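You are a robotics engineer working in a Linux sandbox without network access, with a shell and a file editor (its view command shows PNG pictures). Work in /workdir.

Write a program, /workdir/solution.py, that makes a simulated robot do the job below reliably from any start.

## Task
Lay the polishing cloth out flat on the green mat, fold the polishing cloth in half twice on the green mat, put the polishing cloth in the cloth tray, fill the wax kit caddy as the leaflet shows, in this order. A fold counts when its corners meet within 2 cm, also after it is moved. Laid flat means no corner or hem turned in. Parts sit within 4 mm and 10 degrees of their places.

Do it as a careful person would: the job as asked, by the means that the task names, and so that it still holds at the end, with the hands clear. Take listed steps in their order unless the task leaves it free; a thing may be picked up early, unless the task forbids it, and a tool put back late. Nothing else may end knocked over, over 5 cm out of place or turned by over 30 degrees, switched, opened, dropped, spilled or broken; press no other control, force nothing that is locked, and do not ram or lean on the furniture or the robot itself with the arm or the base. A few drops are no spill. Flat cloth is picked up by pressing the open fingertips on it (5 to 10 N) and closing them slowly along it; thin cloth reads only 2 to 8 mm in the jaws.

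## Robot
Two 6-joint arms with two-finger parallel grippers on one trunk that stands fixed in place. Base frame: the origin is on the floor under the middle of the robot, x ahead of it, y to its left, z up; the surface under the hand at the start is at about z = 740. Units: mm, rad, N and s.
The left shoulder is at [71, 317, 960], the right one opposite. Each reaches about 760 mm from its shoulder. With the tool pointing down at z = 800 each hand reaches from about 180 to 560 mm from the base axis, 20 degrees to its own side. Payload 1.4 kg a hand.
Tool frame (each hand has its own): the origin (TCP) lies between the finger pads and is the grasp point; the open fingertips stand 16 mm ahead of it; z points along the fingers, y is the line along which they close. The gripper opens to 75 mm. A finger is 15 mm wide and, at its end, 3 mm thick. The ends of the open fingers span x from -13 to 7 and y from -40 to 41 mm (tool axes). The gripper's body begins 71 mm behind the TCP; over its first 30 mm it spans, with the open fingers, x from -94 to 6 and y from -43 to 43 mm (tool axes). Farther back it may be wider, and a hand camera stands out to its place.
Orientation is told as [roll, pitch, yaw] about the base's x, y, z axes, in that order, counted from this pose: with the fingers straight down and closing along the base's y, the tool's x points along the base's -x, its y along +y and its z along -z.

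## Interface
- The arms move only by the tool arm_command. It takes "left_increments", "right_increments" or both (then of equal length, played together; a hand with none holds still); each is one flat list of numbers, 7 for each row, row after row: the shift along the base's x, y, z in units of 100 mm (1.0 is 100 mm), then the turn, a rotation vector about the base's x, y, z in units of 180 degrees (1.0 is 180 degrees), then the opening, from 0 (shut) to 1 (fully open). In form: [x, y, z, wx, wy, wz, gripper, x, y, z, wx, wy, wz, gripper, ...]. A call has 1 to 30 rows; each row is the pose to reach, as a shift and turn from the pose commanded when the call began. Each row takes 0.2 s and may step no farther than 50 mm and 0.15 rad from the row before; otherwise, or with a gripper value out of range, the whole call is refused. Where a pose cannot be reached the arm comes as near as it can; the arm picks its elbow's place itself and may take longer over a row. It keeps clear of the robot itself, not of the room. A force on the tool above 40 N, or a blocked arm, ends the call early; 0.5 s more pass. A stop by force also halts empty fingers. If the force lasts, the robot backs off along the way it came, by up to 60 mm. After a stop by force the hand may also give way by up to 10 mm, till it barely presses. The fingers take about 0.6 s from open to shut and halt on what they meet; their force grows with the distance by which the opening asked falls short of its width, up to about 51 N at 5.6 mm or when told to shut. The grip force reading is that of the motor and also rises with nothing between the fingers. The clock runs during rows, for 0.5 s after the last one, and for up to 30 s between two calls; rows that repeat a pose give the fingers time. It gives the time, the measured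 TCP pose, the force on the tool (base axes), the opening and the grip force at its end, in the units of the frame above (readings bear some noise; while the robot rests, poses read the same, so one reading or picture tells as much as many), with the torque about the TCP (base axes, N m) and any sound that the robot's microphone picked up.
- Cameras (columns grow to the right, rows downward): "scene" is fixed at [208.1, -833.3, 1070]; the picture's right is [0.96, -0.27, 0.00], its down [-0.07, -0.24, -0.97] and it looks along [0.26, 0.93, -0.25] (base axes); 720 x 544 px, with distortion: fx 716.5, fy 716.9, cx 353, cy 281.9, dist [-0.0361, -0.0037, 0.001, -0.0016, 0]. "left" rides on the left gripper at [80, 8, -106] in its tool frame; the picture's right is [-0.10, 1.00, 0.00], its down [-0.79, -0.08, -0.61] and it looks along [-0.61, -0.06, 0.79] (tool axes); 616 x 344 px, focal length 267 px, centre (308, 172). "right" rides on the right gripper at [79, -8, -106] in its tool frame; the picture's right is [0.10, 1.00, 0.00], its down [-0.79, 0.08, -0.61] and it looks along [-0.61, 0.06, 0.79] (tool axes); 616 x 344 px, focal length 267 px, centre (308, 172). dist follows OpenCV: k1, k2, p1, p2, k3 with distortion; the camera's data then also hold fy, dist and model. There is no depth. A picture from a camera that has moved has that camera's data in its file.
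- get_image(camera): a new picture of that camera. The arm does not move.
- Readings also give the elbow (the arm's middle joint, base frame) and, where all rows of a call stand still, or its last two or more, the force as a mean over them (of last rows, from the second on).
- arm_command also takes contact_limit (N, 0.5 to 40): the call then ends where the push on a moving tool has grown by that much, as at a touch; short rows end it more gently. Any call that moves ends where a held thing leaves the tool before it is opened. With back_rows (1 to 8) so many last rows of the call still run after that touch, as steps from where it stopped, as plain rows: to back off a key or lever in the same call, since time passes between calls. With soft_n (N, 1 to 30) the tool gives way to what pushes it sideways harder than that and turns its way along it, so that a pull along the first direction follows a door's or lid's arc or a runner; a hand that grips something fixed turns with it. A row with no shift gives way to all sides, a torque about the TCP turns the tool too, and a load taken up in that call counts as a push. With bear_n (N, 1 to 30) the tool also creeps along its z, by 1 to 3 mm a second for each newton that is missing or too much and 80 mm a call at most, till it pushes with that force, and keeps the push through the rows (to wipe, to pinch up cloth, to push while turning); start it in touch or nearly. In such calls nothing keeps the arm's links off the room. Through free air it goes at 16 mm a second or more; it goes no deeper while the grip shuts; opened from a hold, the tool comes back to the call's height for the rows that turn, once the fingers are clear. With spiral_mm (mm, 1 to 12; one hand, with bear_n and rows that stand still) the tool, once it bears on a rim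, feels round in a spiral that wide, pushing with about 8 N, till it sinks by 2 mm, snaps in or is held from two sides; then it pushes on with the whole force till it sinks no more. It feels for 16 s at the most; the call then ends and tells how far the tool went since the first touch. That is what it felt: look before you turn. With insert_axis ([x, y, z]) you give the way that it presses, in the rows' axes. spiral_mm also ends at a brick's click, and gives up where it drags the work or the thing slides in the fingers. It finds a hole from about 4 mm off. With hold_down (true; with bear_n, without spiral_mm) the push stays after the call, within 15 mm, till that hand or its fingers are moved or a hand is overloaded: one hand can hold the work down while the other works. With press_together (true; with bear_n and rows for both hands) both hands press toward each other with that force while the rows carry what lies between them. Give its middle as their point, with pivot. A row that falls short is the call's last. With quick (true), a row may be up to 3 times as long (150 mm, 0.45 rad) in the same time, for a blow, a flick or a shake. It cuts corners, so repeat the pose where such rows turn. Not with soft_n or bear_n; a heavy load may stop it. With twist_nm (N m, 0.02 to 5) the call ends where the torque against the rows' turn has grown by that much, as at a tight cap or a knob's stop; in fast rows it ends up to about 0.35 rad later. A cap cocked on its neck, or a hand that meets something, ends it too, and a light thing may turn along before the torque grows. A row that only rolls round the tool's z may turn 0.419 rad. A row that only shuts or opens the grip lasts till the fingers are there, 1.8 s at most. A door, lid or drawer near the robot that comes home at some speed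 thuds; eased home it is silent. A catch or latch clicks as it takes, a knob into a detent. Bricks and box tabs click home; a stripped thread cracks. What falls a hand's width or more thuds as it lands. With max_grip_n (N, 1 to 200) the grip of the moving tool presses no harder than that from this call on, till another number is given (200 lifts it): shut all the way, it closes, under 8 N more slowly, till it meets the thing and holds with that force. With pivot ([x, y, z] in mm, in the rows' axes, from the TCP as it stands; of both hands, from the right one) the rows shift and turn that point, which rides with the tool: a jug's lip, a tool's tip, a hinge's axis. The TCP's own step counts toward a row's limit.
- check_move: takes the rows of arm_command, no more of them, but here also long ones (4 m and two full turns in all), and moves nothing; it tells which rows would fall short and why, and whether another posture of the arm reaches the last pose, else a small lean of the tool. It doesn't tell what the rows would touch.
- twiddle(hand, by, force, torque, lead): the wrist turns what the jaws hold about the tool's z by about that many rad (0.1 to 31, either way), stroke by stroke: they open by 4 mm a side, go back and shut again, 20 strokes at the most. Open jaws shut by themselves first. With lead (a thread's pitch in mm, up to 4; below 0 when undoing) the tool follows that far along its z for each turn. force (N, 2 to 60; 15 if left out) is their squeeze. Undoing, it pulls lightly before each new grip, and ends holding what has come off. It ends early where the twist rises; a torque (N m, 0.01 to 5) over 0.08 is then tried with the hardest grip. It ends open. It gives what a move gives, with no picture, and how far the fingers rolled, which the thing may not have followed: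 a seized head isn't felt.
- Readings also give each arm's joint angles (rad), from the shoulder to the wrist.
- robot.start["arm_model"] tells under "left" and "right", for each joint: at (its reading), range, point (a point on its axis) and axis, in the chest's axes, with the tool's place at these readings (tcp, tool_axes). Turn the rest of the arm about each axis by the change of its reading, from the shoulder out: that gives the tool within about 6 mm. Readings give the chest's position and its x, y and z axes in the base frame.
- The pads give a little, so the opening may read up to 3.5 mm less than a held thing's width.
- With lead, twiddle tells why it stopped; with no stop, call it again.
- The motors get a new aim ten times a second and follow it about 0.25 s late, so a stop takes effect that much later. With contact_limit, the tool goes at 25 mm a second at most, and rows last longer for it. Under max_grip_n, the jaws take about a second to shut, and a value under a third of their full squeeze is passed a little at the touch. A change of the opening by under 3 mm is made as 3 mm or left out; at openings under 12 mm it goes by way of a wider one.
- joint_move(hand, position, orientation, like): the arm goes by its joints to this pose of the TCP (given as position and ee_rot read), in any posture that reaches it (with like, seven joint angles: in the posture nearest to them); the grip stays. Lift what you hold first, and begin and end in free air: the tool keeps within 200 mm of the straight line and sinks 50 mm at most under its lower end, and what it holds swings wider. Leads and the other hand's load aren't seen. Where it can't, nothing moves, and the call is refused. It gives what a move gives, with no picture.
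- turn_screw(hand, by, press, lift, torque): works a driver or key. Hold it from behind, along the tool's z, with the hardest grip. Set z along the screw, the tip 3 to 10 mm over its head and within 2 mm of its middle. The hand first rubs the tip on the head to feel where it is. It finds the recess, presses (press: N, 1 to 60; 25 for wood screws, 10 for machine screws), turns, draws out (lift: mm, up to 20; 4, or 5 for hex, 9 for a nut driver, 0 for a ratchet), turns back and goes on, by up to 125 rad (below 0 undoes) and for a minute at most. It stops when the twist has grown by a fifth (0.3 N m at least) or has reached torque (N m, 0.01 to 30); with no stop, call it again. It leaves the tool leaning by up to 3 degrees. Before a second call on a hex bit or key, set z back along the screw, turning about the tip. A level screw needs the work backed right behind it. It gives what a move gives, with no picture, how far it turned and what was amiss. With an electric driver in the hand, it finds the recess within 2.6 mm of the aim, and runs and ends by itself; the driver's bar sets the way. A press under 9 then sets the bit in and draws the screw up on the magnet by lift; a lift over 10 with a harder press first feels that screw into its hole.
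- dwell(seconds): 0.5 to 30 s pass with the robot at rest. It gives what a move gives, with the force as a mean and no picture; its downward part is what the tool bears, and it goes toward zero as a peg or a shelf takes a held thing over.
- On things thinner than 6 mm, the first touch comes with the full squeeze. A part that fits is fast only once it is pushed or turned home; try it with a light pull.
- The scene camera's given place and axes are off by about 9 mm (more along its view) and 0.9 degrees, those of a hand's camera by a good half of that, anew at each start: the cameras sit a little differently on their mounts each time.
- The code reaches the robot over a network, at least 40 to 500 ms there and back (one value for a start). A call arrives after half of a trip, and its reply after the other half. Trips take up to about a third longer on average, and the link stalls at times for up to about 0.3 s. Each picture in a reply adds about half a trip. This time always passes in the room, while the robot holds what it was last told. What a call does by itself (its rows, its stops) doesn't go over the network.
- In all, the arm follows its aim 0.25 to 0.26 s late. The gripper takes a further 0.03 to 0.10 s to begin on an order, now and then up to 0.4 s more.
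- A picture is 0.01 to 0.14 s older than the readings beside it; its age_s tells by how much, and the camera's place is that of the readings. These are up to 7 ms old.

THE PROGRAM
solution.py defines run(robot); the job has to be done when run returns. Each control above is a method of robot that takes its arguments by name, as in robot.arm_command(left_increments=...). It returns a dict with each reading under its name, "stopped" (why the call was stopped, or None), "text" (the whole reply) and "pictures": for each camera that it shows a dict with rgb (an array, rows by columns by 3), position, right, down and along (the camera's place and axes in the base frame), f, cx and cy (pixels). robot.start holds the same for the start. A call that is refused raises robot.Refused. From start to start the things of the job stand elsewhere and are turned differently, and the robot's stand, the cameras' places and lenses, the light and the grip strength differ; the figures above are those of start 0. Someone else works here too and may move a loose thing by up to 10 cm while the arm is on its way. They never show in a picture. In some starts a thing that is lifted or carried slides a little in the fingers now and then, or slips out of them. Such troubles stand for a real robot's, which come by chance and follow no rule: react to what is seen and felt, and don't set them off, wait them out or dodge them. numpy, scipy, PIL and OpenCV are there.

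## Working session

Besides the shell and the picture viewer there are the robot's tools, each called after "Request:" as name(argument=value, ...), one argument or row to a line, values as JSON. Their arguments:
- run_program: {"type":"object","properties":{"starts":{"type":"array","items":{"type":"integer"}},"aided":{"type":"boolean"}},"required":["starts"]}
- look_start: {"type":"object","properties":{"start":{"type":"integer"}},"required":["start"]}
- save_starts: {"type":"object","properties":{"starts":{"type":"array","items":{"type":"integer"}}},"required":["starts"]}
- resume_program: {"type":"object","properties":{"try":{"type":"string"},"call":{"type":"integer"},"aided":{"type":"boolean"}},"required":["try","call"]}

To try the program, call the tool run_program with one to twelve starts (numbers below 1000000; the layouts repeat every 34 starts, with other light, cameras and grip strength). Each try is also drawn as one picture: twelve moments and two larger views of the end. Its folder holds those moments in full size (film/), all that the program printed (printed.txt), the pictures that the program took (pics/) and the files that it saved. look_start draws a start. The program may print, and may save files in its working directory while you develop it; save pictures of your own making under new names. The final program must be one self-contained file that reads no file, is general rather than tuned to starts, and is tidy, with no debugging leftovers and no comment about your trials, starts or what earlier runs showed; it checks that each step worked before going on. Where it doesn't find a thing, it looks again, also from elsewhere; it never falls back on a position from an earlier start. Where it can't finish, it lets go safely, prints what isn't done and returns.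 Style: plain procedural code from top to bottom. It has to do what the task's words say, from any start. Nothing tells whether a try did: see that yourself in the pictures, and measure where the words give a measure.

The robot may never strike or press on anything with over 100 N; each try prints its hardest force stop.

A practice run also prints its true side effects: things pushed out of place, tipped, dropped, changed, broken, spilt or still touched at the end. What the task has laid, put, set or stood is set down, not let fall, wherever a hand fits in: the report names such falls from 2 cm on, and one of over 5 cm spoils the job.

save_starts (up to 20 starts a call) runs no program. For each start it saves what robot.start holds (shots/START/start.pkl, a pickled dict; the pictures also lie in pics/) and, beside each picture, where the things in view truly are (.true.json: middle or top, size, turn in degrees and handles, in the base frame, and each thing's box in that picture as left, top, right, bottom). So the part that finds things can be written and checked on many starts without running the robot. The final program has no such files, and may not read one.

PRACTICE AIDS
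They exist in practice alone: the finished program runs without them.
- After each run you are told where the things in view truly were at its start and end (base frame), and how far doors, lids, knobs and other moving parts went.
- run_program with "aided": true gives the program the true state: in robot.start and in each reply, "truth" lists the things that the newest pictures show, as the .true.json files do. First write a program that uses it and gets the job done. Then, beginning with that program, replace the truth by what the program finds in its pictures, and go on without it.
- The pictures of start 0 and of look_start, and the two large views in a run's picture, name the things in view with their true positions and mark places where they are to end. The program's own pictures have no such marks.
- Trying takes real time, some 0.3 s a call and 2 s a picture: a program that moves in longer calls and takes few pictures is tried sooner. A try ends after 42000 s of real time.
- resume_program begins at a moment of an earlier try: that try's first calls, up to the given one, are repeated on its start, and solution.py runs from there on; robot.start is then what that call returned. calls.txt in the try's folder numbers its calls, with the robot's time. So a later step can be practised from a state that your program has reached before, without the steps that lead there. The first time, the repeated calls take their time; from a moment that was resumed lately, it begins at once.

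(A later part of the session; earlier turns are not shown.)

```bash
cd /workdir; for s in 0 1 2 3 4 5 6 7 9 12 22 27; do echo "=== $s"; grep -E "PARAMS|ACT|PINCHED|GIVEUP|FLAT|DONE|TRUTH survey|Error" runs/017_start$s/log.txt | cut -c1-210; done | head -250
```

```text
=== 0
  26.7    72 layout 0 PARAMS [34, 36, 22.0, 26.0]
  40.2   107 TRUTH survey [[-48, 62, 1], [31, 17, 7], [-127, -74, 1], [-74, 71, 9]] open 0.24 top 83.0 sides [ 91. 182. 155.  29.] diag [157. 118.]
  40.2   107 ACT any [-121.1 -125.2]
  52.9   203 PINCHED [('left', 2.4, 'ridge', 63, 0)]
  84.4   448 TRUTH survey [[48, -173, 1], [-102, -41, 1], [-71, 210, 1], [-30, -70, 1]] open 0.39 top 34.0 sides [200. 253. 283. 129.] diag [401.  78.]
  84.4   448 ACT corner [  55.7 -169.1]
  97.9   522 PINCHED [('left', 3.6, 'ridge', -81, 14)]
 134.6   787 TRUTH survey [[-82, 197, 1], [7, -88, 1], [-83, -217, 1], [-11, -35, 1]] open 0.41 top 42.0 sides [299. 157. 196. 243.] diag [414.  56.]
 134.6   787 ACT corner [ -81.3 -215.1]
 151.9   883 PINCHED [('left', 2.4, 'ridge', -77, 7)]
 184.3  1101 TRUTH survey [[-105, -241, 21], [-51, -75, 3], [-112, 201, 11], [26, -95, 1]] open 0.34 top 31.0 sides [175. 283. 327. 197.] diag [442.  80.]
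 184.3  1102 ACT diagonal 451.68814061474575 {'left': np.float64(197.25068129565435), 'right': np.float64(-200.66425299476145)}
 204.7  1205 PINCHED [('left', 2.6, 'ridge', 285, -1), ('right', 3.4, 'ridge', 85, 2)]
 227.8  1352 TRUTH survey [[147, -220, 1], [-92, 32, 1], [114, 214, 20], [-80, -59, 8]] open 0.52 top 28.0 sides [347. 276. 335. 278.] diag [436.  92.]
 227.8  1353 ACT hem 300.0 [array([116.1, 179.2]), array([-62.9,  56. ])] {'left': np.float64(110.09665290235162), 'right': np.float64(-115.01832540972617)} [(7.4, 3.2), (8.3, 3.7)]
 245.0  1442 PINCHED [('left', 2.6, 'ridge', 264, 0), ('right', 1.6, 'hem', 40, 19)]
 272.5  1604 TRUTH survey [[-83, -121, 1], [202, -146, 19], [183, 112, 7], [-18, 104, 1]] open 0.7 top 35.0 sides [287. 259. 201. 234.] diag [354. 334.]
 272.5  1608 ACT hem 360.0 [array([ -47.9, -133.1]), array([ 195.8, -155.7])] {'left': np.float64(147.36968663463534), 'right': np.float64(-145.16786523030632)} [(7.4, 3.5), (5.1, 3.7), (7.2, 4.1), (11.9, 5.0),
 291.9  1688 PINCHED [('left', 1.6, 'hem', -7, 15), ('right', 2.2, 'hem', 15, 39)]
 317.0  1843 TRUTH survey [[185, 157, 1], [210, -142, -2], [-78, -140, 1], [-110, 128, 1]] open 0.88 top 19.0 sides [300. 288. 270. 296.] diag [397. 419.]
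 317.0  1846 ACT hem 300.0 [array([-106.9,   91.9]), array([ -82.2, -144.7])] {'left': np.float64(116.51943440795982), 'right': np.float64(-116.55284724441381)} [(5.1, 1.4), (4.2, 1.5), (5.8, 1.7), (8.0, 2.1), 
 334.7  1932 PINCHED [('left', 1.4, 'hem', -83, 1), ('right', 2.0, 'hem', -263, 1)]
 360.7  2154 TRUTH survey [[-64, 148, 1], [-46, -204, 12], [244, -162, -2], [224, 148, 15]] open 0.95 top 21.0 sides [353. 293. 311. 288.] diag [437. 444.]
 360.7  2156 ACT hem 360.0 [array([-63.2, 112.2]), array([ -49.1, -170. ])] {'left': np.float64(146.80739107499375), 'right': np.float64(-146.46447339981466)} [(7.1, 0.9), (1.8, 1.6)]
 377.9  2236 PINCHED [('left', 0.8, 'hem', -87, 1), ('right', 1.6, 'hem', -267, 1)]
 390.9  2347 GIVEUP the cloth would not lie flat
 403.3  2378 TRUTH survey [[-117, 167, 1], [-125, -186, 1], [150, -187, 1], [153, 167, 11]] open 0.97 top 19.0 sides [353. 275. 354. 270.] diag [443. 449.]
 403.3  2378 ACT fold [0. 0. 0. 0. 0. 0. 0.]
 421.6  2486 PINCHED [('left', 1.8, 'ridge', -89, 0), ('right', 2.6, 'ridge', 90, 0)]
 431.3  2586 DONE True
 443.7  2617 TRUTH survey [[32, 181, 1], [57, -175, 1], [18, -187, 4], [35, 163, 14]] open 0.52 top 17.0 sides [357.  41. 351.  22.] diag [368. 339.]
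 443.7  2618 ACT fold2 left lean 10.0 gap 47.470220426373004 cost 0.7704885058109009 inner 0 [ 24.1 -27.6 -46. ]
 454.8  2676 PINCHED [('left', 0.0, 'hem', 89, -1)]
 458.0  2693 DONE False
 466.4  2717 TRUTH survey [[32, 181, 1], [57, -175, 1], [20, -188, 4], [36, 163, 14]] open 0.52 top 18.0 sides [357.  39. 352.  23.] diag [369. 339.]
 466.4  2718 ACT fold2 left lean 10.0 gap 53.43524536978276 cost 0.7821949785825659 inner 0 [ 27.6 -30.2 -43.9]
 477.6  2773 PINCHED [('left', 0.0, 'hem', 90, -1)]
 481.4  2791 DONE False
 491.0  2813 TRUTH survey [[32, 181, 1], [57, -175, 1], [21, -188, 4], [40, 161, 14]] open 0.52 top 18.0 sides [357.  38. 350.  25.] diag [369. 337.]
=== 1
  30.4    79 layout 1 PARAMS [44, 36, 26.0, 26.0]
  49.1   128 TRUTH survey [[14, 93, 1], [51, 4, 7], [-127, 40, 1], [-23, 99, 2]] open 0.25 top 76.0 sides [ 97. 182. 120.  37.] diag [151. 121.]
  49.1   128 ACT any [-175.4   -3.5]
  66.2   267 PINCHED [('right', 3.0, 'ridge', 32, 0)]
  96.9   496 TRUTH survey [[96, -113, 1], [-60, -69, 1], [-80, 158, 31], [41, 4, 1]] open 0.36 top 41.0 sides [162. 230. 198. 129.] diag [325. 125.]
  96.9   496 ACT corner [  94.9 -117.6]
 111.5   588 PINCHED [('right', 7.8, 'ridge', -41, 5)]
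 154.3   870 TRUTH survey [[-100, 183, 1], [34, -81, 2], [-9, -208, 1], [-22, -53, 3]] open 0.32 top 32.0 sides [296. 134. 156. 249.] diag [401.  63.]
 154.3   871 ACT diagonal 415.0872875565164 {'left': np.float64(174.82831306570304), 'right': np.float64(-174.45479127406162)}
 177.8  1021 PINCHED [('left', 3.3, 'ridge', 262, 0), ('right', 2.2, 'ridge', -41, 0)]
 221.3  1270 TRUTH survey [[54, 211, 14], [-113, -67, 5], [35, -226, 5], [-148, 74, 1]] open 0.52 top 32.0 sides [324. 217. 351. 244.] diag [438. 145.]
 221.3  1270 ACT hem 300.0 [array([ 65.7, 163.8]), array([-115.3,   88.3])] {'left': np.float64(112.99312647846567), 'right': np.float64(-117.08427503891178)} [(8.9, 4.7)]
 245.3  1417 PINCHED [('left', 3.0, 'ridge', 282, 27), ('right', 1.9, 'hem', 33, 0)]
 281.6  1635 TRUTH survey [[45, 89, 14], [-110, 88, 1], [-150, -76, 2], [90, -132, 1]] open 0.57 top 40.0 sides [156. 169. 246. 226.] diag [256. 297.]
 281.6  1636 ACT hem 360.0 [array([-110. ,  -56.7]), array([  88.7, -141.8])] {'left': np.float64(135.76024169533414), 'right': np.float64(-138.01065744287928)} [(7.2, 1.9), (7.1, 4.3)]
 307.3  1766 PINCHED [('left', 2.2, 'ridge', -42, 38), ('right', 1.9, 'hem', -13, 15)]
 349.0  2012 TRUTH survey [[-52, -47, 1], [-71, 201, 1], [148, 150, 3], [142, -117, 25]] open 0.72 top 41.0 sides [249. 225. 268. 208.] diag [281. 383.]
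 349.0  2014 ACT hem 360.0 [array([-33.7, 195.8]), array([139.6, 161.8])] {'left': np.float64(144.74775032360316), 'right': np.float64(-146.37813406464437)} [(8.2, 4.1), (8.1, 6.5)]
 371.9  2111 PINCHED [('left', 0.0, 'hem', -25, 27), ('right', 2.2, 'hem', 19, 39)]
 395.3  2175 TRUTH survey [[-52, -47, 1], [-15, 215, 1], [158, 157, 3], [108, -92, 21]] open 0.65 top 35.0 sides [265. 182. 255. 167.] diag [293. 331.]
 395.3  2175 ACT corner [ 75.3 274.3]
 412.5  2214 PINCHED [('right', 0.0, 'ridge', 59, 36)]
 430.9  2261 TRUTH survey [[-52, -47, 1], [-15, 215, 1], [158, 157, 3], [108, -92, 21]] open 0.65 top 35.0 sides [265. 182. 255. 167.] diag [293. 331.]
 430.9  2261 ACT hem 300.0 [array([  9.1, 159.6]), array([134.9, 136.8])] {'left': np.float64(113.90363417683317), 'right': np.float64(-84.20800109139968)} [(14.2, 7.0)]
 457.0  2396 PINCHED [('left', 2.2, 'ridge', 338, 38), ('right', 3.0, 'ridge', 38, 34)]
 476.7  2562 GIVEUP the cloth would not lie flat
 493.5  2605 TRUTH survey [[-184, 51, 7], [125, 77, 1], [103, -81, 4], [-171, -129, 1]] open 0.63 top 43.0 sides [310. 160. 278. 181.] diag [316. 361.]
=== 2
  26.8    72 layout 2 PARAMS [34, 48, 24.0, 26.0]
  43.0   114 TRUTH survey [[53, 80, 1], [118, 13, 17], [-57, -9, 1], [3, 106, 1]] open 0.27 top 76.0 sides [ 95. 177. 130.  56.] diag [141. 149.]
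  43.0   114 ACT any [124.6  16.6]
  60.6   284 PINCHED [('left', 4.0, 'ridge', -32, 0)]
  87.2   492 TRUTH survey [[-14, 27, 3], [-39, 201, 10], [102, 10, 1], [11, -91, 5]] open 0.34 top 61.0 sides [176. 238. 136. 121.] diag [117. 296.]
  87.2   492 ACT corner [ 13.2 -91. ]
 105.6   598 PINCHED [('left', 1.7, 'ridge', -57, 0)]
 132.2   753 TRUTH survey [[109, -192, 13], [-49, -99, 3], [56, 106, 6], [20, -41, 1]] open 0.37 top 37.0 sides [184. 230. 151. 176.] diag [303.  90.]
 132.2   753 ACT hem 300.0 [array([42.3, 46.9]), array([ 104.9, -166.2])] {'left': np.float64(96.66765944035991), 'right': np.float64(-111.79701061646314)} [(6.3, 2.3)]
 152.9   885 PINCHED [('left', 2.0, 'hem', -77, -1), ('right', 3.3, 'ridge', 120, 1)]
 180.0  1043 TRUTH survey [[-29, -139, 1], [61, 31, 1], [28, 143, 3], [34, 59, 2]] open 0.35 top 64.0 sides [192. 117.  84. 208.] diag [288.  39.]
 180.0  1043 ACT corner [   2.9 -135.7]
 193.2  1143 PINCHED [('left', 3.0, 'ridge', -46, 0)]
 224.8  1380 TRUTH survey [[-24, 191, 1], [82, -64, 10], [18, -221, 1], [66, -68, 1]] open 0.34 top 31.0 sides [276. 170. 160. 274.] diag [414.  19.]
 224.8  1380 ACT diagonal 419.96118991550196 {'left': np.float64(184.8548184857951), 'right': np.float64(-191.1164128003153)}
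 247.9  1547 PINCHED [('left', 3.0, 'ridge', 55, 13), ('right', 2.6, 'ridge', 99, 0)]
 275.6  1709 TRUTH survey [[-56, 199, 1], [57, -46, 24], [-53, -222, 23], [151, 46, 7]] open 0.58 top 24.0 sides [271. 208. 337. 257.] diag [422. 133.]
 275.6  1711 ACT hem 360.0 [array([126.7,   5. ]), array([ -61.1, -204.6])] {'left': np.float64(134.46026265619133), 'right': np.float64(-140.64629952099287)} [(4.5, 3.0), (7.7, 3.2), (9.2, 3.7)]
 295.1  1805 PINCHED [('left', 1.7, 'hem', 53, -1), ('right', 2.3, 'ridge', 101, 0)]
 334.4  2028 TRUTH survey [[170, 133, 9], [76, -163, 29], [-102, -159, 30], [-122, 169, 1]] open 0.78 top 31.0 sides [311. 178. 330. 294.] diag [400. 388.]
 334.4  2033 ACT hem 360.0 [array([168.3,  87.5]), array([ 101.7, -131.9])] {'left': np.float64(135.30327648209837), 'right': np.float64(-133.17980607749834)} [(6.6, 1.1), (6.3, 3.4), (5.2, 4.8), (5.3, 5.1), (9
 359.9  2127 PINCHED [('left', 2.0, 'hem', 74, -2), ('right', 1.7, 'hem', 74, 2)]
 386.4  2267 TRUTH survey [[-142, 172, 2], [-138, -171, 1], [155, -150, 9], [121, 94, 3]] open 0.86 top 37.0 sides [343. 294. 246. 274.] diag [438. 371.]
 386.4  2271 ACT hem 300.0 [array([129.3, 100.1]), array([ 155.7, -108.2])] {'left': np.float64(105.16306339729401), 'right': np.float64(-104.803184532138)} [(3.8, 0.9), (7.0, 2.6), (10.7, 5.3), (8.2, 6.1), (6.
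 408.6  2381 PINCHED [('left', 1.7, 'hem', -81, -1), ('right', 2.3, 'hem', 98, 11)]
 421.7  2484 GIVEUP the cloth would not lie flat
 435.2  2518 TRUTH survey [[106, 57, 1], [121, -158, 9], [-84, -159, 17], [-129, 92, 9]] open 0.61 top 39.0 sides [216. 205. 255. 238.] diag [288. 354.]
=== 3
  35.6    95 layout 3 PARAMS [44, 48, 22.0, 26.0]
  53.1   140 TRUTH survey [[61, 35, 1], [108, -37, 9], [-85, -38, 1], [39, 53, 18]] open 0.25 top 80.0 sides [ 86. 193. 155.  33.] diag [163. 114.]
  53.1   140 ACT any [-109.4  -83.4]
  70.6   303 PINCHED [('left', 2.8, 'ridge', 27, 0)]
 103.5   545 TRUTH survey [[42, -175, 1], [-121, -71, 4], [-143, 156, 1], [-47, -18, 1]] open 0.41 top 38.0 sides [193. 228. 199. 180.] diag [379.  91.]
 103.5   545 ACT corner [  42.7 -174.5]
 125.9   686 PINCHED [('left', 2.5, 'ridge', -72, 3)]
 160.2   933 TRUTH survey [[-76, 184, 1], [-37, -94, 5], [11, -237, -2], [-23, -64, 1]] open 0.44 top 29.0 sides [281. 151. 176. 254.] diag [430.  33.]
 160.2   934 ACT diagonal 438.61292654121996 {'left': np.float64(190.9004309698833), 'right': np.float64(-191.3233623241032)}
 181.6  1060 PINCHED [('left', 3.1, 'ridge', 277, 0), ('right', 2.5, 'ridge', 98, 0)]
 224.0  1347 TRUTH survey [[116, 210, 1], [-74, -25, 1], [105, -227, 8], [-73, 70, 10]] open 0.51 top 26.0 sides [302. 270. 346. 235.] diag [437.  95.]
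 224.0  1348 ACT hem 300.0 [array([137.2, 171.8]), array([-33. ,  95.9])] {'left': np.float64(110.49598909678821), 'right': np.float64(-104.72771335218883)} [(8.6, 4.1), (9.6, 4.5)]
 244.9  1451 PINCHED [('left', 3.4, 'ridge', 279, 0), ('right', 0.0, 'hem', 34, 37)]
 272.6  1559 TRUTH survey [[106, 209, 15], [-66, -9, 1], [63, -212, 5], [-62, 103, 9]] open 0.5 top 32.0 sides [278. 241. 339. 199.] diag [423. 112.]
 272.6  1560 ACT diagonal 433.21354107975463 {'left': np.float64(171.216788417286), 'right': np.float64(-178.85399022063308)}
 300.5  1770 PINCHED [('left', 2.5, 'ridge', 340, 11), ('right', 4.0, 'ridge', 67, 9)]
 335.5  1983 TRUTH survey [[67, 207, 18], [-77, -74, 1], [113, -220, 8], [-95, 56, 11]] open 0.52 top 28.0 sides [316. 240. 346. 222.] diag [430. 132.]
 335.5  1984 ACT hem 300.0 [array([ 58. , 177.4]), array([-58.3,  88.1])] {'left': np.float64(105.32953372707898), 'right': np.float64(-104.37881291657429)} [(8.3, 4.4), (9.2, 4.9)]
 359.5  2138 PINCHED [('left', 1.9, 'hem', 251, 2), ('right', 2.2, 'hem', 41, 38)]
 394.9  2399 TRUTH survey [[237, 118, 10], [-14, 65, 1], [-120, -114, 1], [228, -159, -2]] open 0.76 top 33.0 sides [257. 208. 351. 277.] diag [426. 330.]
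 394.9  2401 ACT hem 360.0 [array([ 190.2, -130.4]), array([ -72.8, -127.7])] {'left': np.float64(131.3971838018366), 'right': np.float64(-134.85105227125533)} [(11.7, 4.2), (10.9, 4.5), (7.6, 5.2), (9.6, 5.6),
 418.0  2507 PINCHED [('left', 0.0, 'ridge', -38, 35), ('right', 0.0, 'hem', -7, 12)]
 440.7  2564 TRUTH survey [[266, 94, 7], [-14, 65, 1], [-121, -120, 2], [227, -168, -2]] open 0.78 top 32.0 sides [282. 214. 351. 265.] diag [442. 335.]
 440.7  2566 ACT hem 360.0 [array([ 185. , -126.2]), array([ -76.3, -134.1])] {'left': np.float64(129.64787039505876), 'right': np.float64(-135.92229914451053)} [(7.3, 5.0), (9.9, 5.8)]
 464.4  2679 PINCHED [('left', 2.2, 'ridge', -56, 36), ('right', 1.6, 'hem', -9, 1)]
 485.1  2826 GIVEUP the cloth would not lie flat
 499.1  2856 TRUTH survey [[-56, 167, 11], [-146, -43, 17], [111, -158, 8], [227, 132, -2]] open 0.74 top 33.0 sides [229. 282. 312. 285.] diag [365. 412.]
=== 4
  35.5    93 layout 4 PARAMS [34, 36, 26.0, 32.0]
  52.0   136 TRUTH survey [[-30, 17, 1], [35, -50, 8], [-142, -75, 1], [-78, 24, 1]] open 0.24 top 75.0 sides [ 94. 179. 118.  49.] diag [145. 135.]
  52.0   136 ACT any [-26.6  41.3]
  64.5   242 PINCHED [('right', 4.1, 'ridge', 111, 0)]
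  90.8   442 TRUTH survey [[-43, 208, 1], [41, -75, 1], [121, -143, 1], [-76, -51, 2]] open 0.43 top 39.0 sides [295. 105. 217. 261.] diag [387. 119.]
  90.8   442 ACT corner [ 121.4 -140.3]
 111.1   557 PINCHED [('right', 3.2, 'ridge', -61, 0)]
 140.5   757 TRUTH survey [[-13, -224, 6], [26, -62, 3], [-41, 206, 18], [65, -87, 7]] open 0.45 top 33.0 sides [167. 277. 312. 158.] diag [431.  46.]
 140.5   757 ACT diagonal 433.6513297532342 {'left': np.float64(194.1876576605343), 'right': np.float64(-197.40811542972114)}
 161.9   896 PINCHED [('left', 2.5, 'ridge', 256, -3), ('right', 3.2, 'ridge', 113, 0)]
 194.5  1094 TRUTH survey [[126, -231, 3], [-90, 32, 3], [141, 198, 1], [-50, -78, 9]] open 0.49 top 40.0 sides [340. 284. 336. 233.] diag [429. 117.]
 194.5  1095 ACT hem 360.0 [array([111.3, 177.9]), array([-59.7,  50.4])] {'left': np.float64(147.02027250135612), 'right': np.float64(-146.71266042550977)} [(6.0, 2.5), (5.9, 4.9)]
 215.4  1204 PINCHED [('left', 2.3, 'hem', 222, 5), ('right', 1.8, 'hem', 34, 19)]
 244.8  1370 TRUTH survey [[-123, -143, 7], [164, -150, 7], [169, 120, 7], [-72, 37, 2]] open 0.73 top 29.0 sides [287. 270. 255. 187.] diag [393. 301.]
 244.8  1373 ACT hem 360.0 [array([ -88.7, -146.9]), array([ 158.9, -157.1])] {'left': np.float64(146.79925707552025), 'right': np.float64(-146.36359397273685)} [(4.0, 2.7), (6.9, 3.0), (9.3, 3.4), (10.1, 4.2),
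 267.3  1470 PINCHED [('left', 1.8, 'hem', -33, 31), ('right', 1.8, 'hem', -3, 19)]
 297.9  1643 TRUTH survey [[211, 160, -2], [203, -141, 1], [-81, -75, 11], [-84, 167, 1]] open 0.86 top 19.0 sides [301. 292. 242. 295.] diag [375. 421.]
 297.9  1646 ACT hem 300.0 [array([-86.7, 132. ]), array([-90.5, -86.4])] {'left': np.float64(117.32020888632094), 'right': np.float64(-116.72088315955486)} [(5.4, 2.6), (6.2, 2.7), (8.5, 3.3), (9.1, 4.7)]
 316.4  1731 PINCHED [('left', 0.0, 'hem', 267, 9), ('right', 1.6, 'hem', 87, 1)]
 335.6  1810 TRUTH survey [[211, 160, -2], [203, -141, 1], [-77, -71, 4], [-77, 163, 1]] open 0.83 top 22.0 sides [301. 289. 234. 288.] diag [369. 413.]
 335.6  1814 ACT hem 300.0 [array([-79.5, 127.3]), array([-48.5, -94.2])] {'left': np.float64(116.69702846464696), 'right': np.float64(-109.86614327296772)} [(9.4, 3.5), (7.6, 3.9), (10.7, 4.4), (9.4, 4.9), (9.
 357.7  1931 PINCHED [('left', 2.1, 'hem', 267, 1), ('right', 2.8, 'ridge', 29, 0)]
 389.0  2114 TRUTH survey [[3, 104, 1], [42, -97, 3], [213, -182, 7], [216, 115, 1]] open 0.55 top 30.0 sides [205. 191. 297. 213.] diag [355. 274.]
 389.0  2115 ACT hem 300.0 [array([198.3, 129. ]), array([ 39.3, 113.1])] {'left': np.float64(116.60385747570794), 'right': np.float64(-115.51458484453377)} [(10.5, 5.0)]
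 393.7  2124 GIVEUP there is no free way for the left arm
 405.6  2154 TRUTH survey [[3, 104, 1], [42, -97, 3], [213, -182, 7], [216, 115, 1]] open 0.55 top 30.0 sides [205. 191. 297. 213.] diag [355. 274.]
=== 5
  28.3    77 layout 5 PARAMS [44, 36, 24.0, 32.0]
  42.2   113 TRUTH survey [[13, 76, 3], [95, 32, 7], [-57, -46, 1], [-12, 86, 3]] open 0.26 top 63.0 sides [ 93. 171. 139.  27.] diag [141. 120.]
  42.2   113 ACT any [ 14.6 109.5]
  58.4   284 PINCHED [('left', 2.4, 'ridge', 286, 0)]
  88.0   503 TRUTH survey [[17, 197, 1], [62, -48, 12], [-67, -159, 1], [11, 4, 1]] open 0.37 top 45.0 sides [249. 171. 181. 193.] diag [366.  74.]
  88.0   503 ACT corner [ -68.5 -156.2]
 103.7   632 PINCHED [('left', 2.7, 'ridge', -106, 0)]
 131.6   853 TRUTH survey [[34, -197, 1], [-61, -60, 1], [-52, 208, 1], [26, -123, 1]] open 0.4 top 35.0 sides [167. 268. 340.  74.] diag [414. 107.]
 131.6   854 ACT diagonal 417.9396109777458 {'left': np.float64(180.8085311407148), 'right': np.float64(-175.87382752208248)}
 152.5   972 PINCHED [('left', 3.6, 'ridge', 276, -2), ('right', 3.6, 'ridge', 120, 0)]
 177.8  1139 TRUTH survey [[145, -207, 2], [-77, 48, 1], [141, 213, 2], [-39, -81, 4]] open 0.54 top 33.0 sides [338. 273. 345. 223.] diag [420. 135.]
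 177.8  1140 ACT hem 300.0 [array([132.8, 163.4]), array([-47.3,  68.9])] {'left': np.float64(103.04596289370699), 'right': np.float64(-116.60444942507937)} [(7.9, 3.7)]
 196.1  1237 PINCHED [('left', 2.7, 'ridge', 260, 0), ('right', 1.8, 'hem', 35, 18)]
 225.3  1423 TRUTH survey [[-58, -78, 6], [186, -143, 2], [188, 122, 12], [-6, 22, 2]] open 0.62 top 26.0 sides [253. 265. 218. 113.] diag [317. 253.]
 225.3  1425 ACT hem 360.0 [array([-22.7, -89.3]), array([ 191.8, -148.7])] {'left': np.float64(147.05729531670065), 'right': np.float64(-146.1932361688685)} [(6.0, 1.5), (5.9, 3.9)]
 242.8  1515 PINCHED [('left', 0.0, 'hem', -16, 17), ('right', 1.8, 'hem', 13, 27)]
 261.1  1569 TRUTH survey [[-53, -77, 1], [181, -147, 5], [189, 121, 13], [-6, 22, 2]] open 0.61 top 25.0 sides [244. 268. 219. 110.] diag [313. 252.]
 261.1  1570 ACT hem 360.0 [array([-17. , -88.3]), array([ 190.7, -150.6])] {'left': np.float64(146.3026955838385), 'right': np.float64(-145.99935649605507)} [(6.1, 1.6), (6.0, 4.0)]
 278.0  1652 PINCHED [('left', 2.1, 'hem', -17, 21), ('right', 2.4, 'hem', 12, 27)]
 304.6  1802 TRUTH survey [[196, 157, -2], [204, -129, 2], [-84, -90, 1], [-98, 118, 1]] open 0.8 top 29.0 sides [286. 291. 208. 297.] diag [373. 390.]
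 304.6  1805 ACT hem 360.0 [array([153.8, 151.9]), array([-60.4, 123.7])] {'left': np.float64(146.7371675704776), 'right': np.float64(-146.6310492440535)} [(5.2, 1.7), (8.3, 2.9), (7.1, 3.3), (5.1, 4.1), (10.1,
 325.6  1894 PINCHED [('left', 1.5, 'hem', 6, 11), ('right', 1.8, 'hem', 13, 25)]
 353.1  2038 TRUTH survey [[196, 141, -2], [-138, 98, 4], [-115, -194, 2], [228, -136, 16]] open 0.98 top 19.0 sides [337. 293. 348. 279.] diag [457. 435.]
 353.1  2042 ACT hem 360.0 [array([ 200.9, -148.1]), array([ -77.1, -186.5])] {'left': np.float64(146.67722155008204), 'right': np.float64(-145.46760273233562)} [(2.5, 1.3), (4.5, 1.7), (9.9, 3.6), (6.0, 4.9), 
 370.0  2082 PINCHED [('left', 0.0, 'hem', -6, 36), ('right', 0.0, 'hem', 8, 0)]
 373.6  2091 GIVEUP the cloth would not lie flat
 387.9  2128 TRUTH survey [[196, 141, -2], [-138, 98, 4], [-115, -194, 2], [228, -136, 16]] open 0.98 top 19.0 sides [337. 293. 348. 279.] diag [457. 435.]
=== 6
  31.7    88 layout 6 PARAMS [34, 48, 22.0, 32.0]
  43.1   120 TRUTH survey [[36, 119, 1], [106, 52, 15], [-83, 36, 1], [-22, 134, 1]] open 0.24 top 66.0 sides [ 98. 190. 115.  60.] diag [145. 153.]
  43.1   120 ACT any [108.  54.]
  62.1   293 PINCHED [('right', 3.7, 'ridge', -32, 2)]
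  90.3   528 TRUTH survey [[-43, 111, 1], [-22, 206, 10], [31, 23, 1], [-29, -109, 6]] open 0.31 top 57.0 sides [ 98. 191. 145. 221.] diag [115. 315.]
  90.3   528 ACT corner [ -28.9 -109.1]
 108.8   657 PINCHED [('right', 2.7, 'ridge', 103, 0)]
 133.9   846 TRUTH survey [[32, -64, 1], [99, -83, 22], [34, -127, 1], [-38, 192, 1]] open 0.44 top 46.0 sides [ 73.  81. 327. 265.] diag [ 63. 308.]
 133.9   846 ACT corner [ -36.9 -155.2]
 150.6   965 PINCHED [('right', 2.4, 'ridge', 90, 0)]
 175.7  1146 TRUTH survey [[102, -186, 1], [-25, 43, 1], [-35, 117, 1], [60, -47, 2]] open 0.43 top 35.0 sides [262.  75. 190. 145.] diag [333. 124.]
 175.7  1146 ACT corner [ 102.2 -185.3]
 192.2  1275 PINCHED [('right', 2.4, 'ridge', -87, 0)]
 220.5  1463 TRUTH survey [[-31, 199, 4], [32, -58, 1], [80, -235, -2], [-4, -83, 1]] open 0.41 top 35.0 sides [265. 183. 174. 283.] diag [448.  44.]
 220.5  1463 ACT diagonal 452.91475527751703 {'left': np.float64(198.17955544865654), 'right': np.float64(-199.59070344423225)}
 244.1  1608 PINCHED [('left', 2.4, 'ridge', 271, 0), ('right', 3.1, 'ridge', 95, 0)]
 271.9  1766 TRUTH survey [[-81, 207, 17], [124, -49, 4], [-72, -241, 14], [132, 23, 14]] open 0.57 top 17.0 sides [328. 275. 334. 281.] diag [448.  73.]
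 271.9  1767 ACT hem 300.0 [array([-81.1, 182.2]), array([104.8,  59. ])] {'left': np.float64(109.92088813678404), 'right': np.float64(-104.32171424947555)} [(7.2, 2.9), (7.8, 3.1)]
 294.2  1870 PINCHED [('left', 3.1, 'ridge', 287, 6), ('right', 1.7, 'hem', 147, 0)]
 322.6  2038 TRUTH survey [[-14, 86, 19], [111, -65, 1], [227, -76, -2], [-9, -116, 29]] open 0.47 top 37.0 sides [197. 117. 241. 202.] diag [291. 133.]
 322.6  2039 ACT hem 300.0 [array([176.4, -87.5]), array([ -11.6, -115.9])] {'left': np.float64(106.16145832439108), 'right': np.float64(-112.90391605334196)} [(8.8, 4.8)]
 339.6  2131 PINCHED [('left', 1.7, 'hem', -23, 34), ('right', 2.0, 'hem', 6, 21)]
 367.6  2324 TRUTH survey [[52, -101, 7], [42, 141, 1], [-126, 134, 1], [-87, -70, 9]] open 0.53 top 35.0 sides [242. 168. 208. 142.] diag [295. 247.]
 367.6  2324 ACT corner [ 115.1 -116.1]
 383.9  2484 PINCHED [('right', 3.4, 'ridge', -36, 0)]
 402.7  2658 GIVEUP the cloth would not lie flat
 413.6  2688 TRUTH survey [[0, 211, 2], [14, -47, 1], [67, -150, 1], [78, -27, 1]] open 0.36 top 37.0 sides [258. 116. 123. 250.] diag [367.  67.]
=== 7
  26.2    70 layout 7 PARAMS [44, 48, 26.0, 32.0]
  43.3   111 TRUTH survey [[24, 91, 1], [84, 7, 29], [-114, -15, 1], [-58, 87, 1]] open 0.24 top 52.0 sides [107. 201. 116.  82.] diag [174. 165.]
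  43.3   111 ACT any [92.6  8. ]
  68.4   368 PINCHED [('left', 3.0, 'ridge', -19, 0)]
  93.7   576 TRUTH survey [[-6, 41, 3], [-89, 218, 15], [1, -32, 3], [-88, -101, 5]] open 0.34 top 53.0 sides [196. 266. 113. 164.] diag [ 73. 319.]
  93.7   576 ACT corner [ -88.4 -102.4]
 107.0   658 PINCHED [('left', 2.4, 'ridge', -56, 0)]
 141.7   888 TRUTH survey [[16, -91, 1], [-72, -144, 2], [-24, 25, 1], [-89, 72, 5]] open 0.36 top 36.0 sides [103. 176.  80. 194.] diag [123. 217.]
 141.7   888 ACT corner [ -70.9 -143.7]
 158.0   993 PINCHED [('left', 1.9, 'ridge', -101, 0)]
 186.9  1201 TRUTH survey [[44, -80, 15], [-84, 156, 1], [10, -76, 1], [-82, -169, 3]] open 0.39 top 36.0 sides [269. 250. 131. 155.] diag [ 37. 325.]
 186.9  1201 ACT corner [-100.1 -197.3]
 200.1  1287 PINCHED [('left', 3.5, 'ridge', -77, 0)]
 228.2  1476 TRUTH survey [[14, -4, 1], [-18, -163, 12], [-62, -11, 22], [-108, 190, 2]] open 0.39 top 41.0 sides [163. 159. 207. 229.] diag [ 79. 364.]
 228.2  1476 ACT corner [ -14.  -169.4]
 243.8  1557 PINCHED [('left', 0.0, 'ridge', -77, 0)]
 257.8  1591 TRUTH survey [[14, -4, 1], [-27, -166, 12], [-63, -12, 21], [-108, 188, 1]] open 0.39 top 42.0 sides [167. 158. 206. 227.] diag [ 80. 363.]
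 257.8  1591 ACT corner [ -21.  -172.2]
 279.0  1731 PINCHED [('left', 1.6, 'ridge', -74, 0)]
 308.1  1939 TRUTH survey [[34, -98, 11], [-86, 197, 28], [22, -44, 8], [-111, -198, 13]] open 0.41 top 43.0 sides [319. 265. 204. 176.] diag [ 55. 396.]
 308.1  1939 ACT corner [-108.5 -200.6]
 327.4  2077 PINCHED [('left', 8.4, 'ridge', -118, 0)]
 355.8  2256 TRUTH survey [[-42, 30, 1], [-26, -190, 15], [-49, -58, 1], [-99, 229, 9]] open 0.56 top 33.0 sides [221. 135. 291. 207.] diag [ 88. 425.]
 355.8  2257 ACT diagonal 439.4208119224852 {'left': np.float64(191.13135650732116), 'right': np.float64(-190.3223893817722)}
 377.7  2382 PINCHED [('left', 2.4, 'ridge', 277, 0), ('right', 0.0, 'ridge', 105, 0)]
 385.9  2431 GIVEUP the cloth would not lie flat
 402.0  2471 TRUTH survey [[-43, 32, 1], [-22, -188, 15], [-50, -56, 2], [-104, 236, 2]] open 0.55 top 33.0 sides [221. 136. 297. 213.] diag [ 88. 432.]
=== 9
  30.5    83 layout 9 PARAMS [34, 36, 24.0, 26.0]
  50.2   134 TRUTH survey [[47, 84, 1], [91, 5, 7], [-88, 22, 1], [27, 112, 2]] open 0.28 top 62.0 sides [ 91. 180. 146.  34.] diag [149. 125.]
  50.2   134 ACT any [ 81.8 120.8]
  70.4   271 PINCHED [('right', 4.8, 'ridge', 48, 27)]
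  98.8   450 TRUTH survey [[-63, 133, 4], [20, -54, 3], [-75, -219, 1], [-15, 11, 1]] open 0.47 top 40.0 sides [205. 190. 238. 131.] diag [352.  74.]
  98.8   450 ACT corner [ -79.5 -232.8]
 113.0   535 PINCHED [('right', 2.5, 'ridge', -89, 1)]
 147.9   777 TRUTH survey [[-123, -231, -2], [-32, -30, 1], [-92, 199, 8], [13, -101, 1]] open 0.45 top 28.0 sides [221. 237. 318. 188.] diag [431.  84.]
 147.9   778 ACT diagonal 439.6933767875919 {'left': np.float64(194.1073653513105), 'right': np.float64(-199.73879251824943)}
 171.3   923 PINCHED [('left', 2.5, 'ridge', 304, 0), ('right', 12.5, 'ridge', 82, 0)]
 209.9  1173 TRUTH survey [[88, -224, 9], [-49, 54, 9], [113, 206, 9], [-14, -72, 1]] open 0.43 top 34.0 sides [310. 222. 306. 183.] diag [431. 131.]
 209.9  1173 ACT diagonal 445.30445144019745 {'left': np.float64(195.6261726871768), 'right': np.float64(-195.57488050206464)}
 229.4  1297 PINCHED [('left', 2.5, 'ridge', 288, 8), ('right', 3.5, 'ridge', 66, 2)]
 271.1  1584 TRUTH survey [[114, -241, 7], [-60, 32, 9], [143, 217, 2], [-5, -78, 1]] open 0.48 top 24.0 sides [324. 275. 330. 202.] diag [459. 123.]
```

```bash
cd /workdir/dev; cat v4.py; python3 v4.py 017 0,1,2,3 2.4 0 9; cp ../view/m.png ../view/a1.png; python3 v4.py 017 4,5,6,7 2.4 0 9; cp ../view/m.png ../view/a2.png; python3 v4.py 017 9,12,22,27 2.4 0 9; cp ../view/m.png ../view/a3.png
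```

```text
from load import *
run=sys.argv[1]; starts=sys.argv[2].split(','); cell=float(sys.argv[3]) if len(sys.argv)>3 else 2.2
ims=[]; n=max(len(pickle.load(open(f'/workdir/runs/{run}_start{s}/views.pkl','rb'))['surveys']) for s in starts)
lo,hi=(int(sys.argv[4]),int(sys.argv[5])) if len(sys.argv)>5 else (0,n)
for s in starts:
    p=f'{run}_start{s}'; V=load(p); conv=mat_offset(p)
    row=[]
    for k,nums in list(enumerate(state['surveys']))[lo:hi]:
        vs=[V[i-1] for i in nums]; im,pix=ortho(vs,cell,(200,250))
        o=cloth_outline(vs)
        if o is not None:
            for t in tips_of(o): cv2.line(im,tp(pix(t['xy'])),tp(pix(t['xy']+12*t['out'])),(255,255,255),1)
        for n_,tag,t in state.get('truths',[]):
            if n_==nums[-1]:
                for j,c in enumerate(conv(t['own_corners'])): cv2.circle(im,tp(pix(c)),3,[(255,0,255),(0,255,255),(255,255,255),(0,0,255)][j],-1)
        row.append(label(im,f'{s}.{k}'))
    ims+=row+[im*0]*(hi-lo-len(row))
show(ims,hi-lo)
```

View /workdir/view/a1.png

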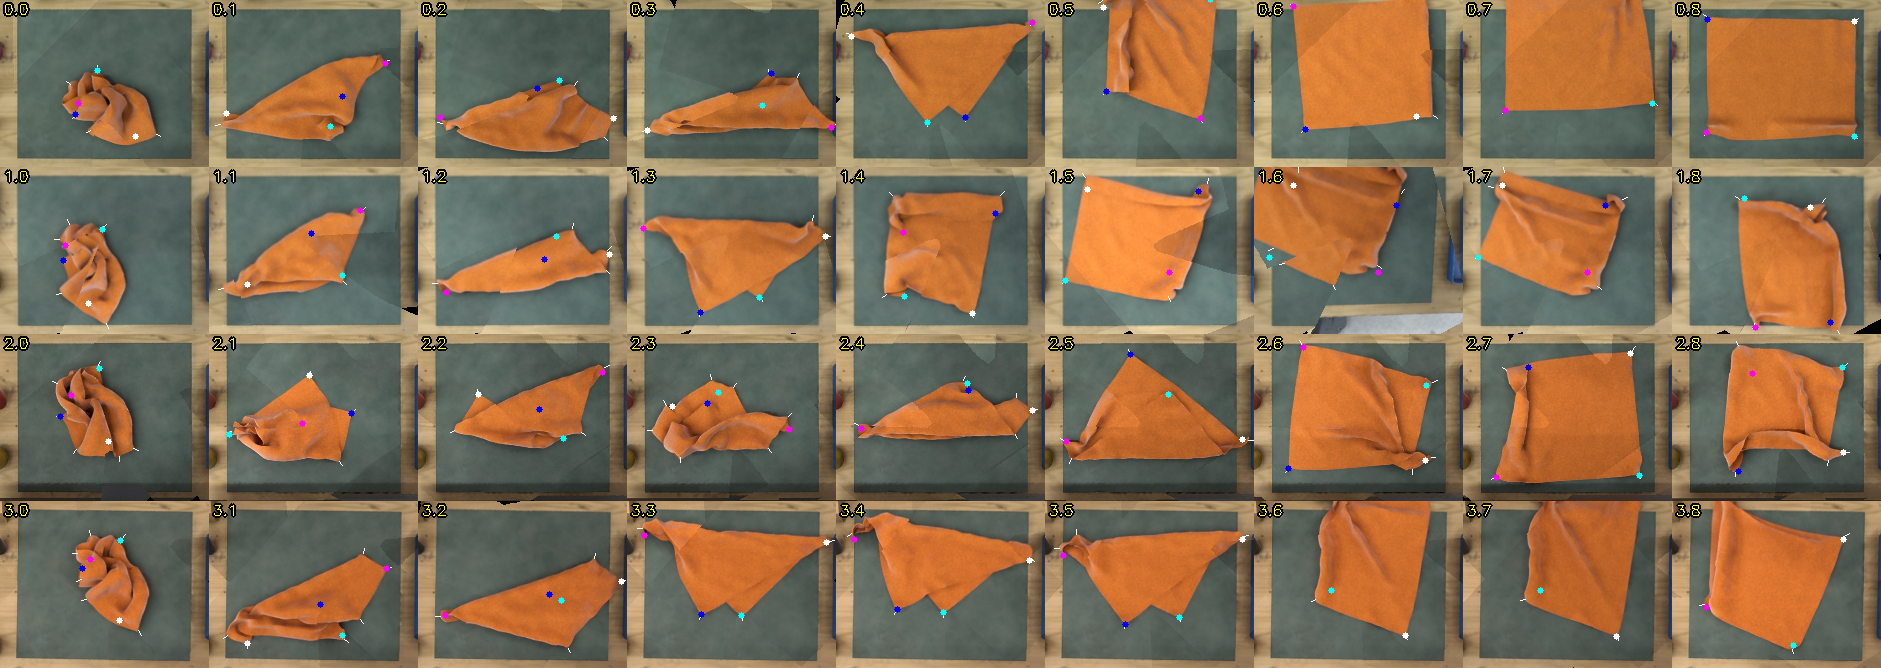

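View /workdir/view/a2.png

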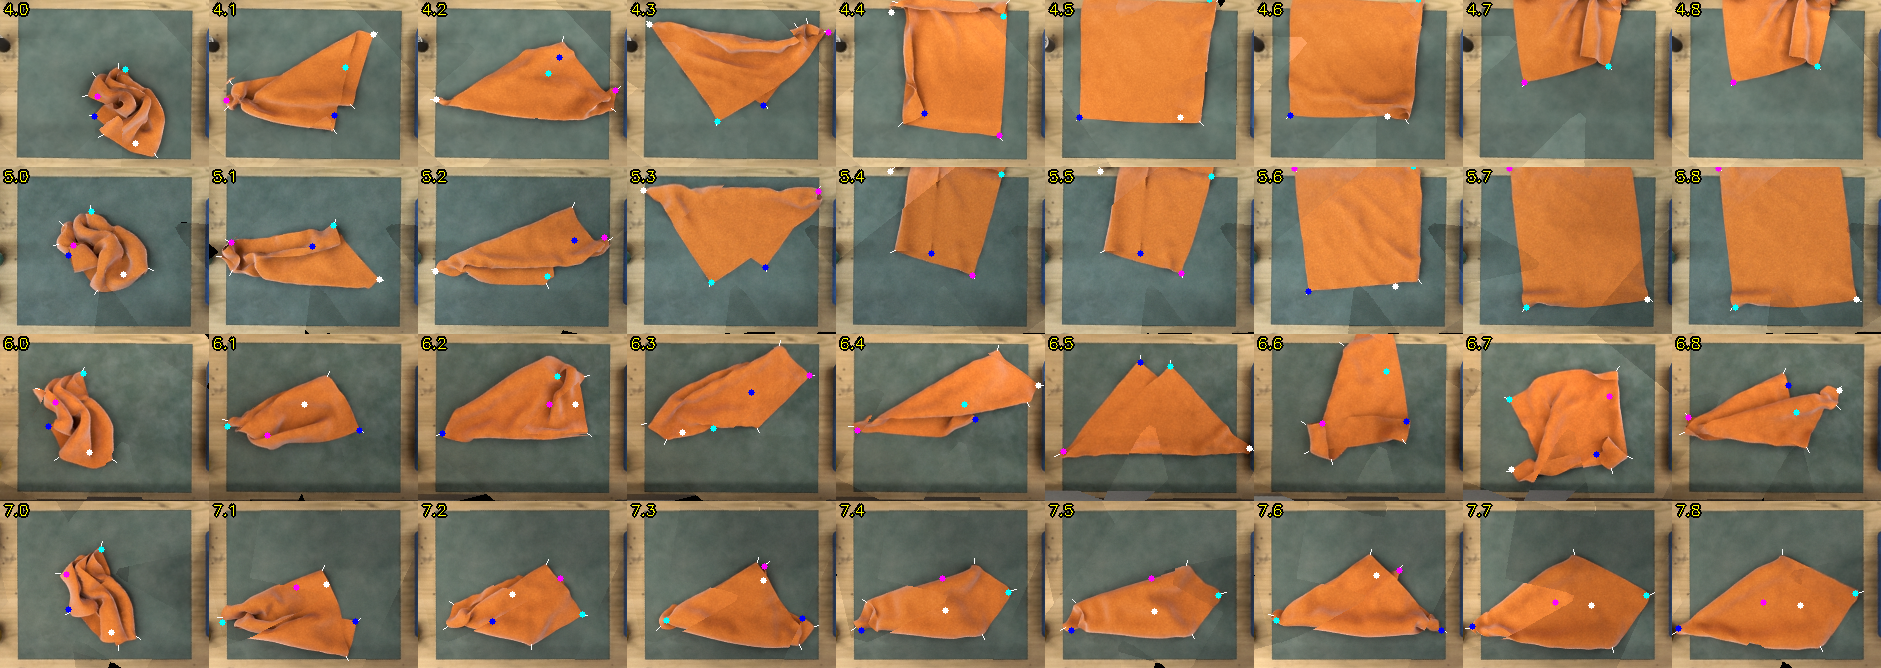

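View /workdir/view/a3.png

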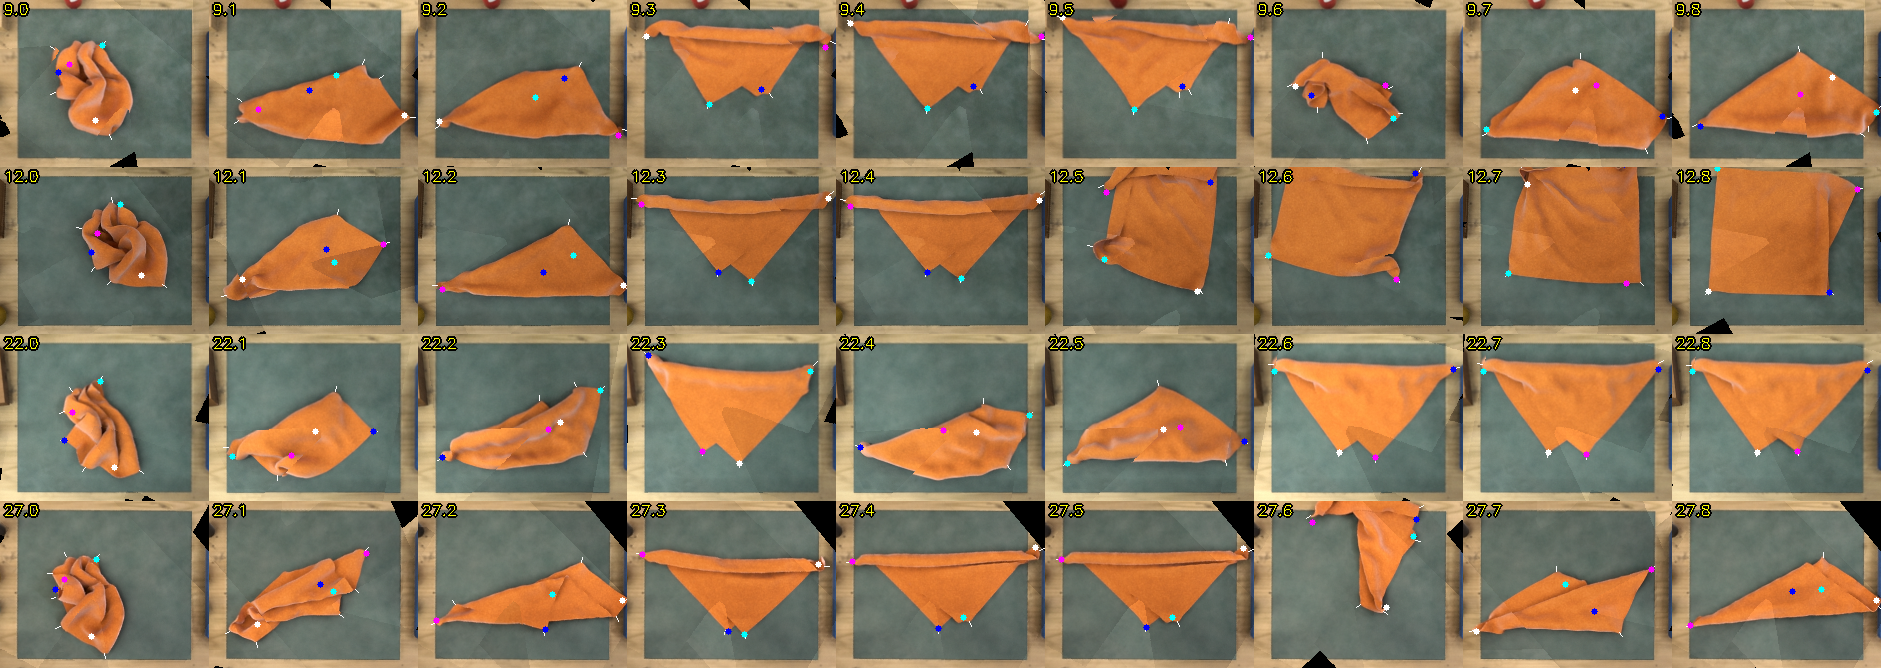

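```bash
cd /workdir/dev; cat v8.py; cat load.py; python3 v8.py 017_start0 1.5 lifted,held,opened; which gcc cc g++ clang tcc; python3 -c "import numba" ; python3 -c "import mujoco"; pip list 2>/dev/null | head -50
```

```text
# python3 v8.py RUN_start : rectified surveys (view/m.png) and tagged hand pictures (view/m2.png)
from load import *
run=sys.argv[1]; V=load(run); off=mat_offset(run)
ims=[]
for nums in state['surveys']:
    im,pix=ortho([V[n-1] for n in nums],float(sys.argv[2]) if len(sys.argv)>2 else 1.0,(200,230))
    t=[t for n,tag,t in state['truths'] if n==nums[-1]]
    if t:
        for k,c in enumerate(t[0]['own_corners']): cv2.circle(im,tp(pix(off(c))),3,[(255,0,0),(0,255,0),(0,0,255),(255,255,0)][k],-1)
    ims.append(label(im,nums))
show(ims,3)
tags=sys.argv[3].split(',') if len(sys.argv)>3 else None
show([label(v['rgb'].copy(),'%d %s %s'%(v['number'],v['hand'],v['tag'])) for v in V if 'tag' in v and (tags is None or v['tag'] in tags)],4,'m2',0.65)
import sys,os,pickle,glob,time; sys.path.insert(0,'/workdir'); os.chdir('/tmp')
import solution as S
from solution import *
np.set_printoptions(precision=1,suppress=True,linewidth=200)
def load(path):
    d=pickle.load(open(path if path.startswith('/') else '/workdir/runs/'+path+'/views.pkl','rb'))
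    state.clear(); state.update(d); state['pictures']=d['views']; state['t0']=time.time()
    for v in d['views']: v['soft']=cv2.GaussianBlur(v['rgb'].astype(np.float32),(0,0),0.8)+4
    return d['views']
def show(ims,cols,name='m',scale=1):
    ims=[np.ascontiguousarray(i if i.ndim==3 else np.dstack([i]*3)).astype(np.uint8) for i in ims]
    H=max(i.shape[0] for i in ims); W=max(i.shape[1] for i in ims)
    ims=[np.pad(i,((0,H-i.shape[0]),(0,W-i.shape[1]),(0,0))) for i in ims]
    ims+=[ims[0]*0]*(-len(ims)%cols)
    im=np.vstack([np.hstack(ims[k:k+cols]) for k in range(0,len(ims),cols)])
    if scale!=1: im=cv2.resize(im,None,fx=scale,fy=scale,interpolation=cv2.INTER_AREA if scale<1 else cv2.INTER_CUBIC)
    cv2.imwrite(f'/workdir/view/{name}.png',im[:,:,::-1])
def label(im,text):
    im=np.ascontiguousarray(im.astype(np.uint8)); cv2.putText(im,str(text),(3,14),0,0.5,(0,0,0),3); cv2.putText(im,str(text),(3,14),0,0.5,(255,255,0),1); return im
def ortho(vs,cell=1.0,half=(230,280),z=MAT_Z+2):
    vs=vs if isinstance(vs,list) else [vs]
    m=errors_of('mat')
    x,y=np.meshgrid(np.arange(half[0],-half[0],-cell),np.arange(half[1],-half[1],-cell),indexing='ij')
    P=at_height(np.stack([x+m[0],y+m[1]],-1),z)
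    im=np.zeros(x.shape+(3,),np.uint8)
    for v in vs[::-1]:
        ok=sees(v,P); im[ok]=sample(v['rgb'],np.clip(project(v,P),-9,9999))[ok]
    def pix(xy): 
        xy=np.asarray(xy)[...,:2]; return np.stack([(half[1]-(xy[...,1]-m[1]))/cell,(half[0]-(xy[...,0]-m[0]))/cell],-1).round().astype(np.int32)
    return im,pix
def tp(p): return tuple(int(a) for a in p)
def mat_offset(run):
    import json,re
    s=int(run.split('start')[1].split('/')[0])%34
    T={0:(440,100),1:(490,-200),2:(340,150),3:(440,150),4:(390,-100),5:(390,100),6:(340,0),7:(440,150),8:(490,-100),9:(440,0),10:(440,50),11:(390,100),12:(440,-150),13:(390,150),14:(490,-100),15:(340,100),16:(340,100),17:(440,0),18:(390,0),19:(440,100),20:(490,-100),21:(490,-100),22:(440,250),23:(390,0),24:(440,150),25:(440,150),26:(440,-50),27:(490,0),28:(440,-150),29:(490,-100),30:(490,-100),31:(390,0),32:(390,-100),33:(390,-100)}
    c=np.array(T[s],float)
    return lambda xy: from_local('mat',np.asarray(xy,float)[...,:2]-c)which: no gcc in (/usr/local/sbin:/usr/local/bin:/usr/sbin:/usr/bin:/sbin:/bin)
which: no cc in (/usr/local/sbin:/usr/local/bin:/usr/sbin:/usr/bin:/sbin:/bin)
which: no g++ in (/usr/local/sbin:/usr/local/bin:/usr/sbin:/usr/bin:/sbin:/bin)
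which: no clang in (/usr/local/sbin:/usr/local/bin:/usr/sbin:/usr/bin:/sbin:/bin)
which: no tcc in (/usr/local/sbin:/usr/local/bin:/usr/sbin:/usr/bin:/sbin:/bin)
Traceback (most recent call last):
  File "<string>", line 1, in <module>
    import numba
ModuleNotFoundError: No module named 'numba'
```

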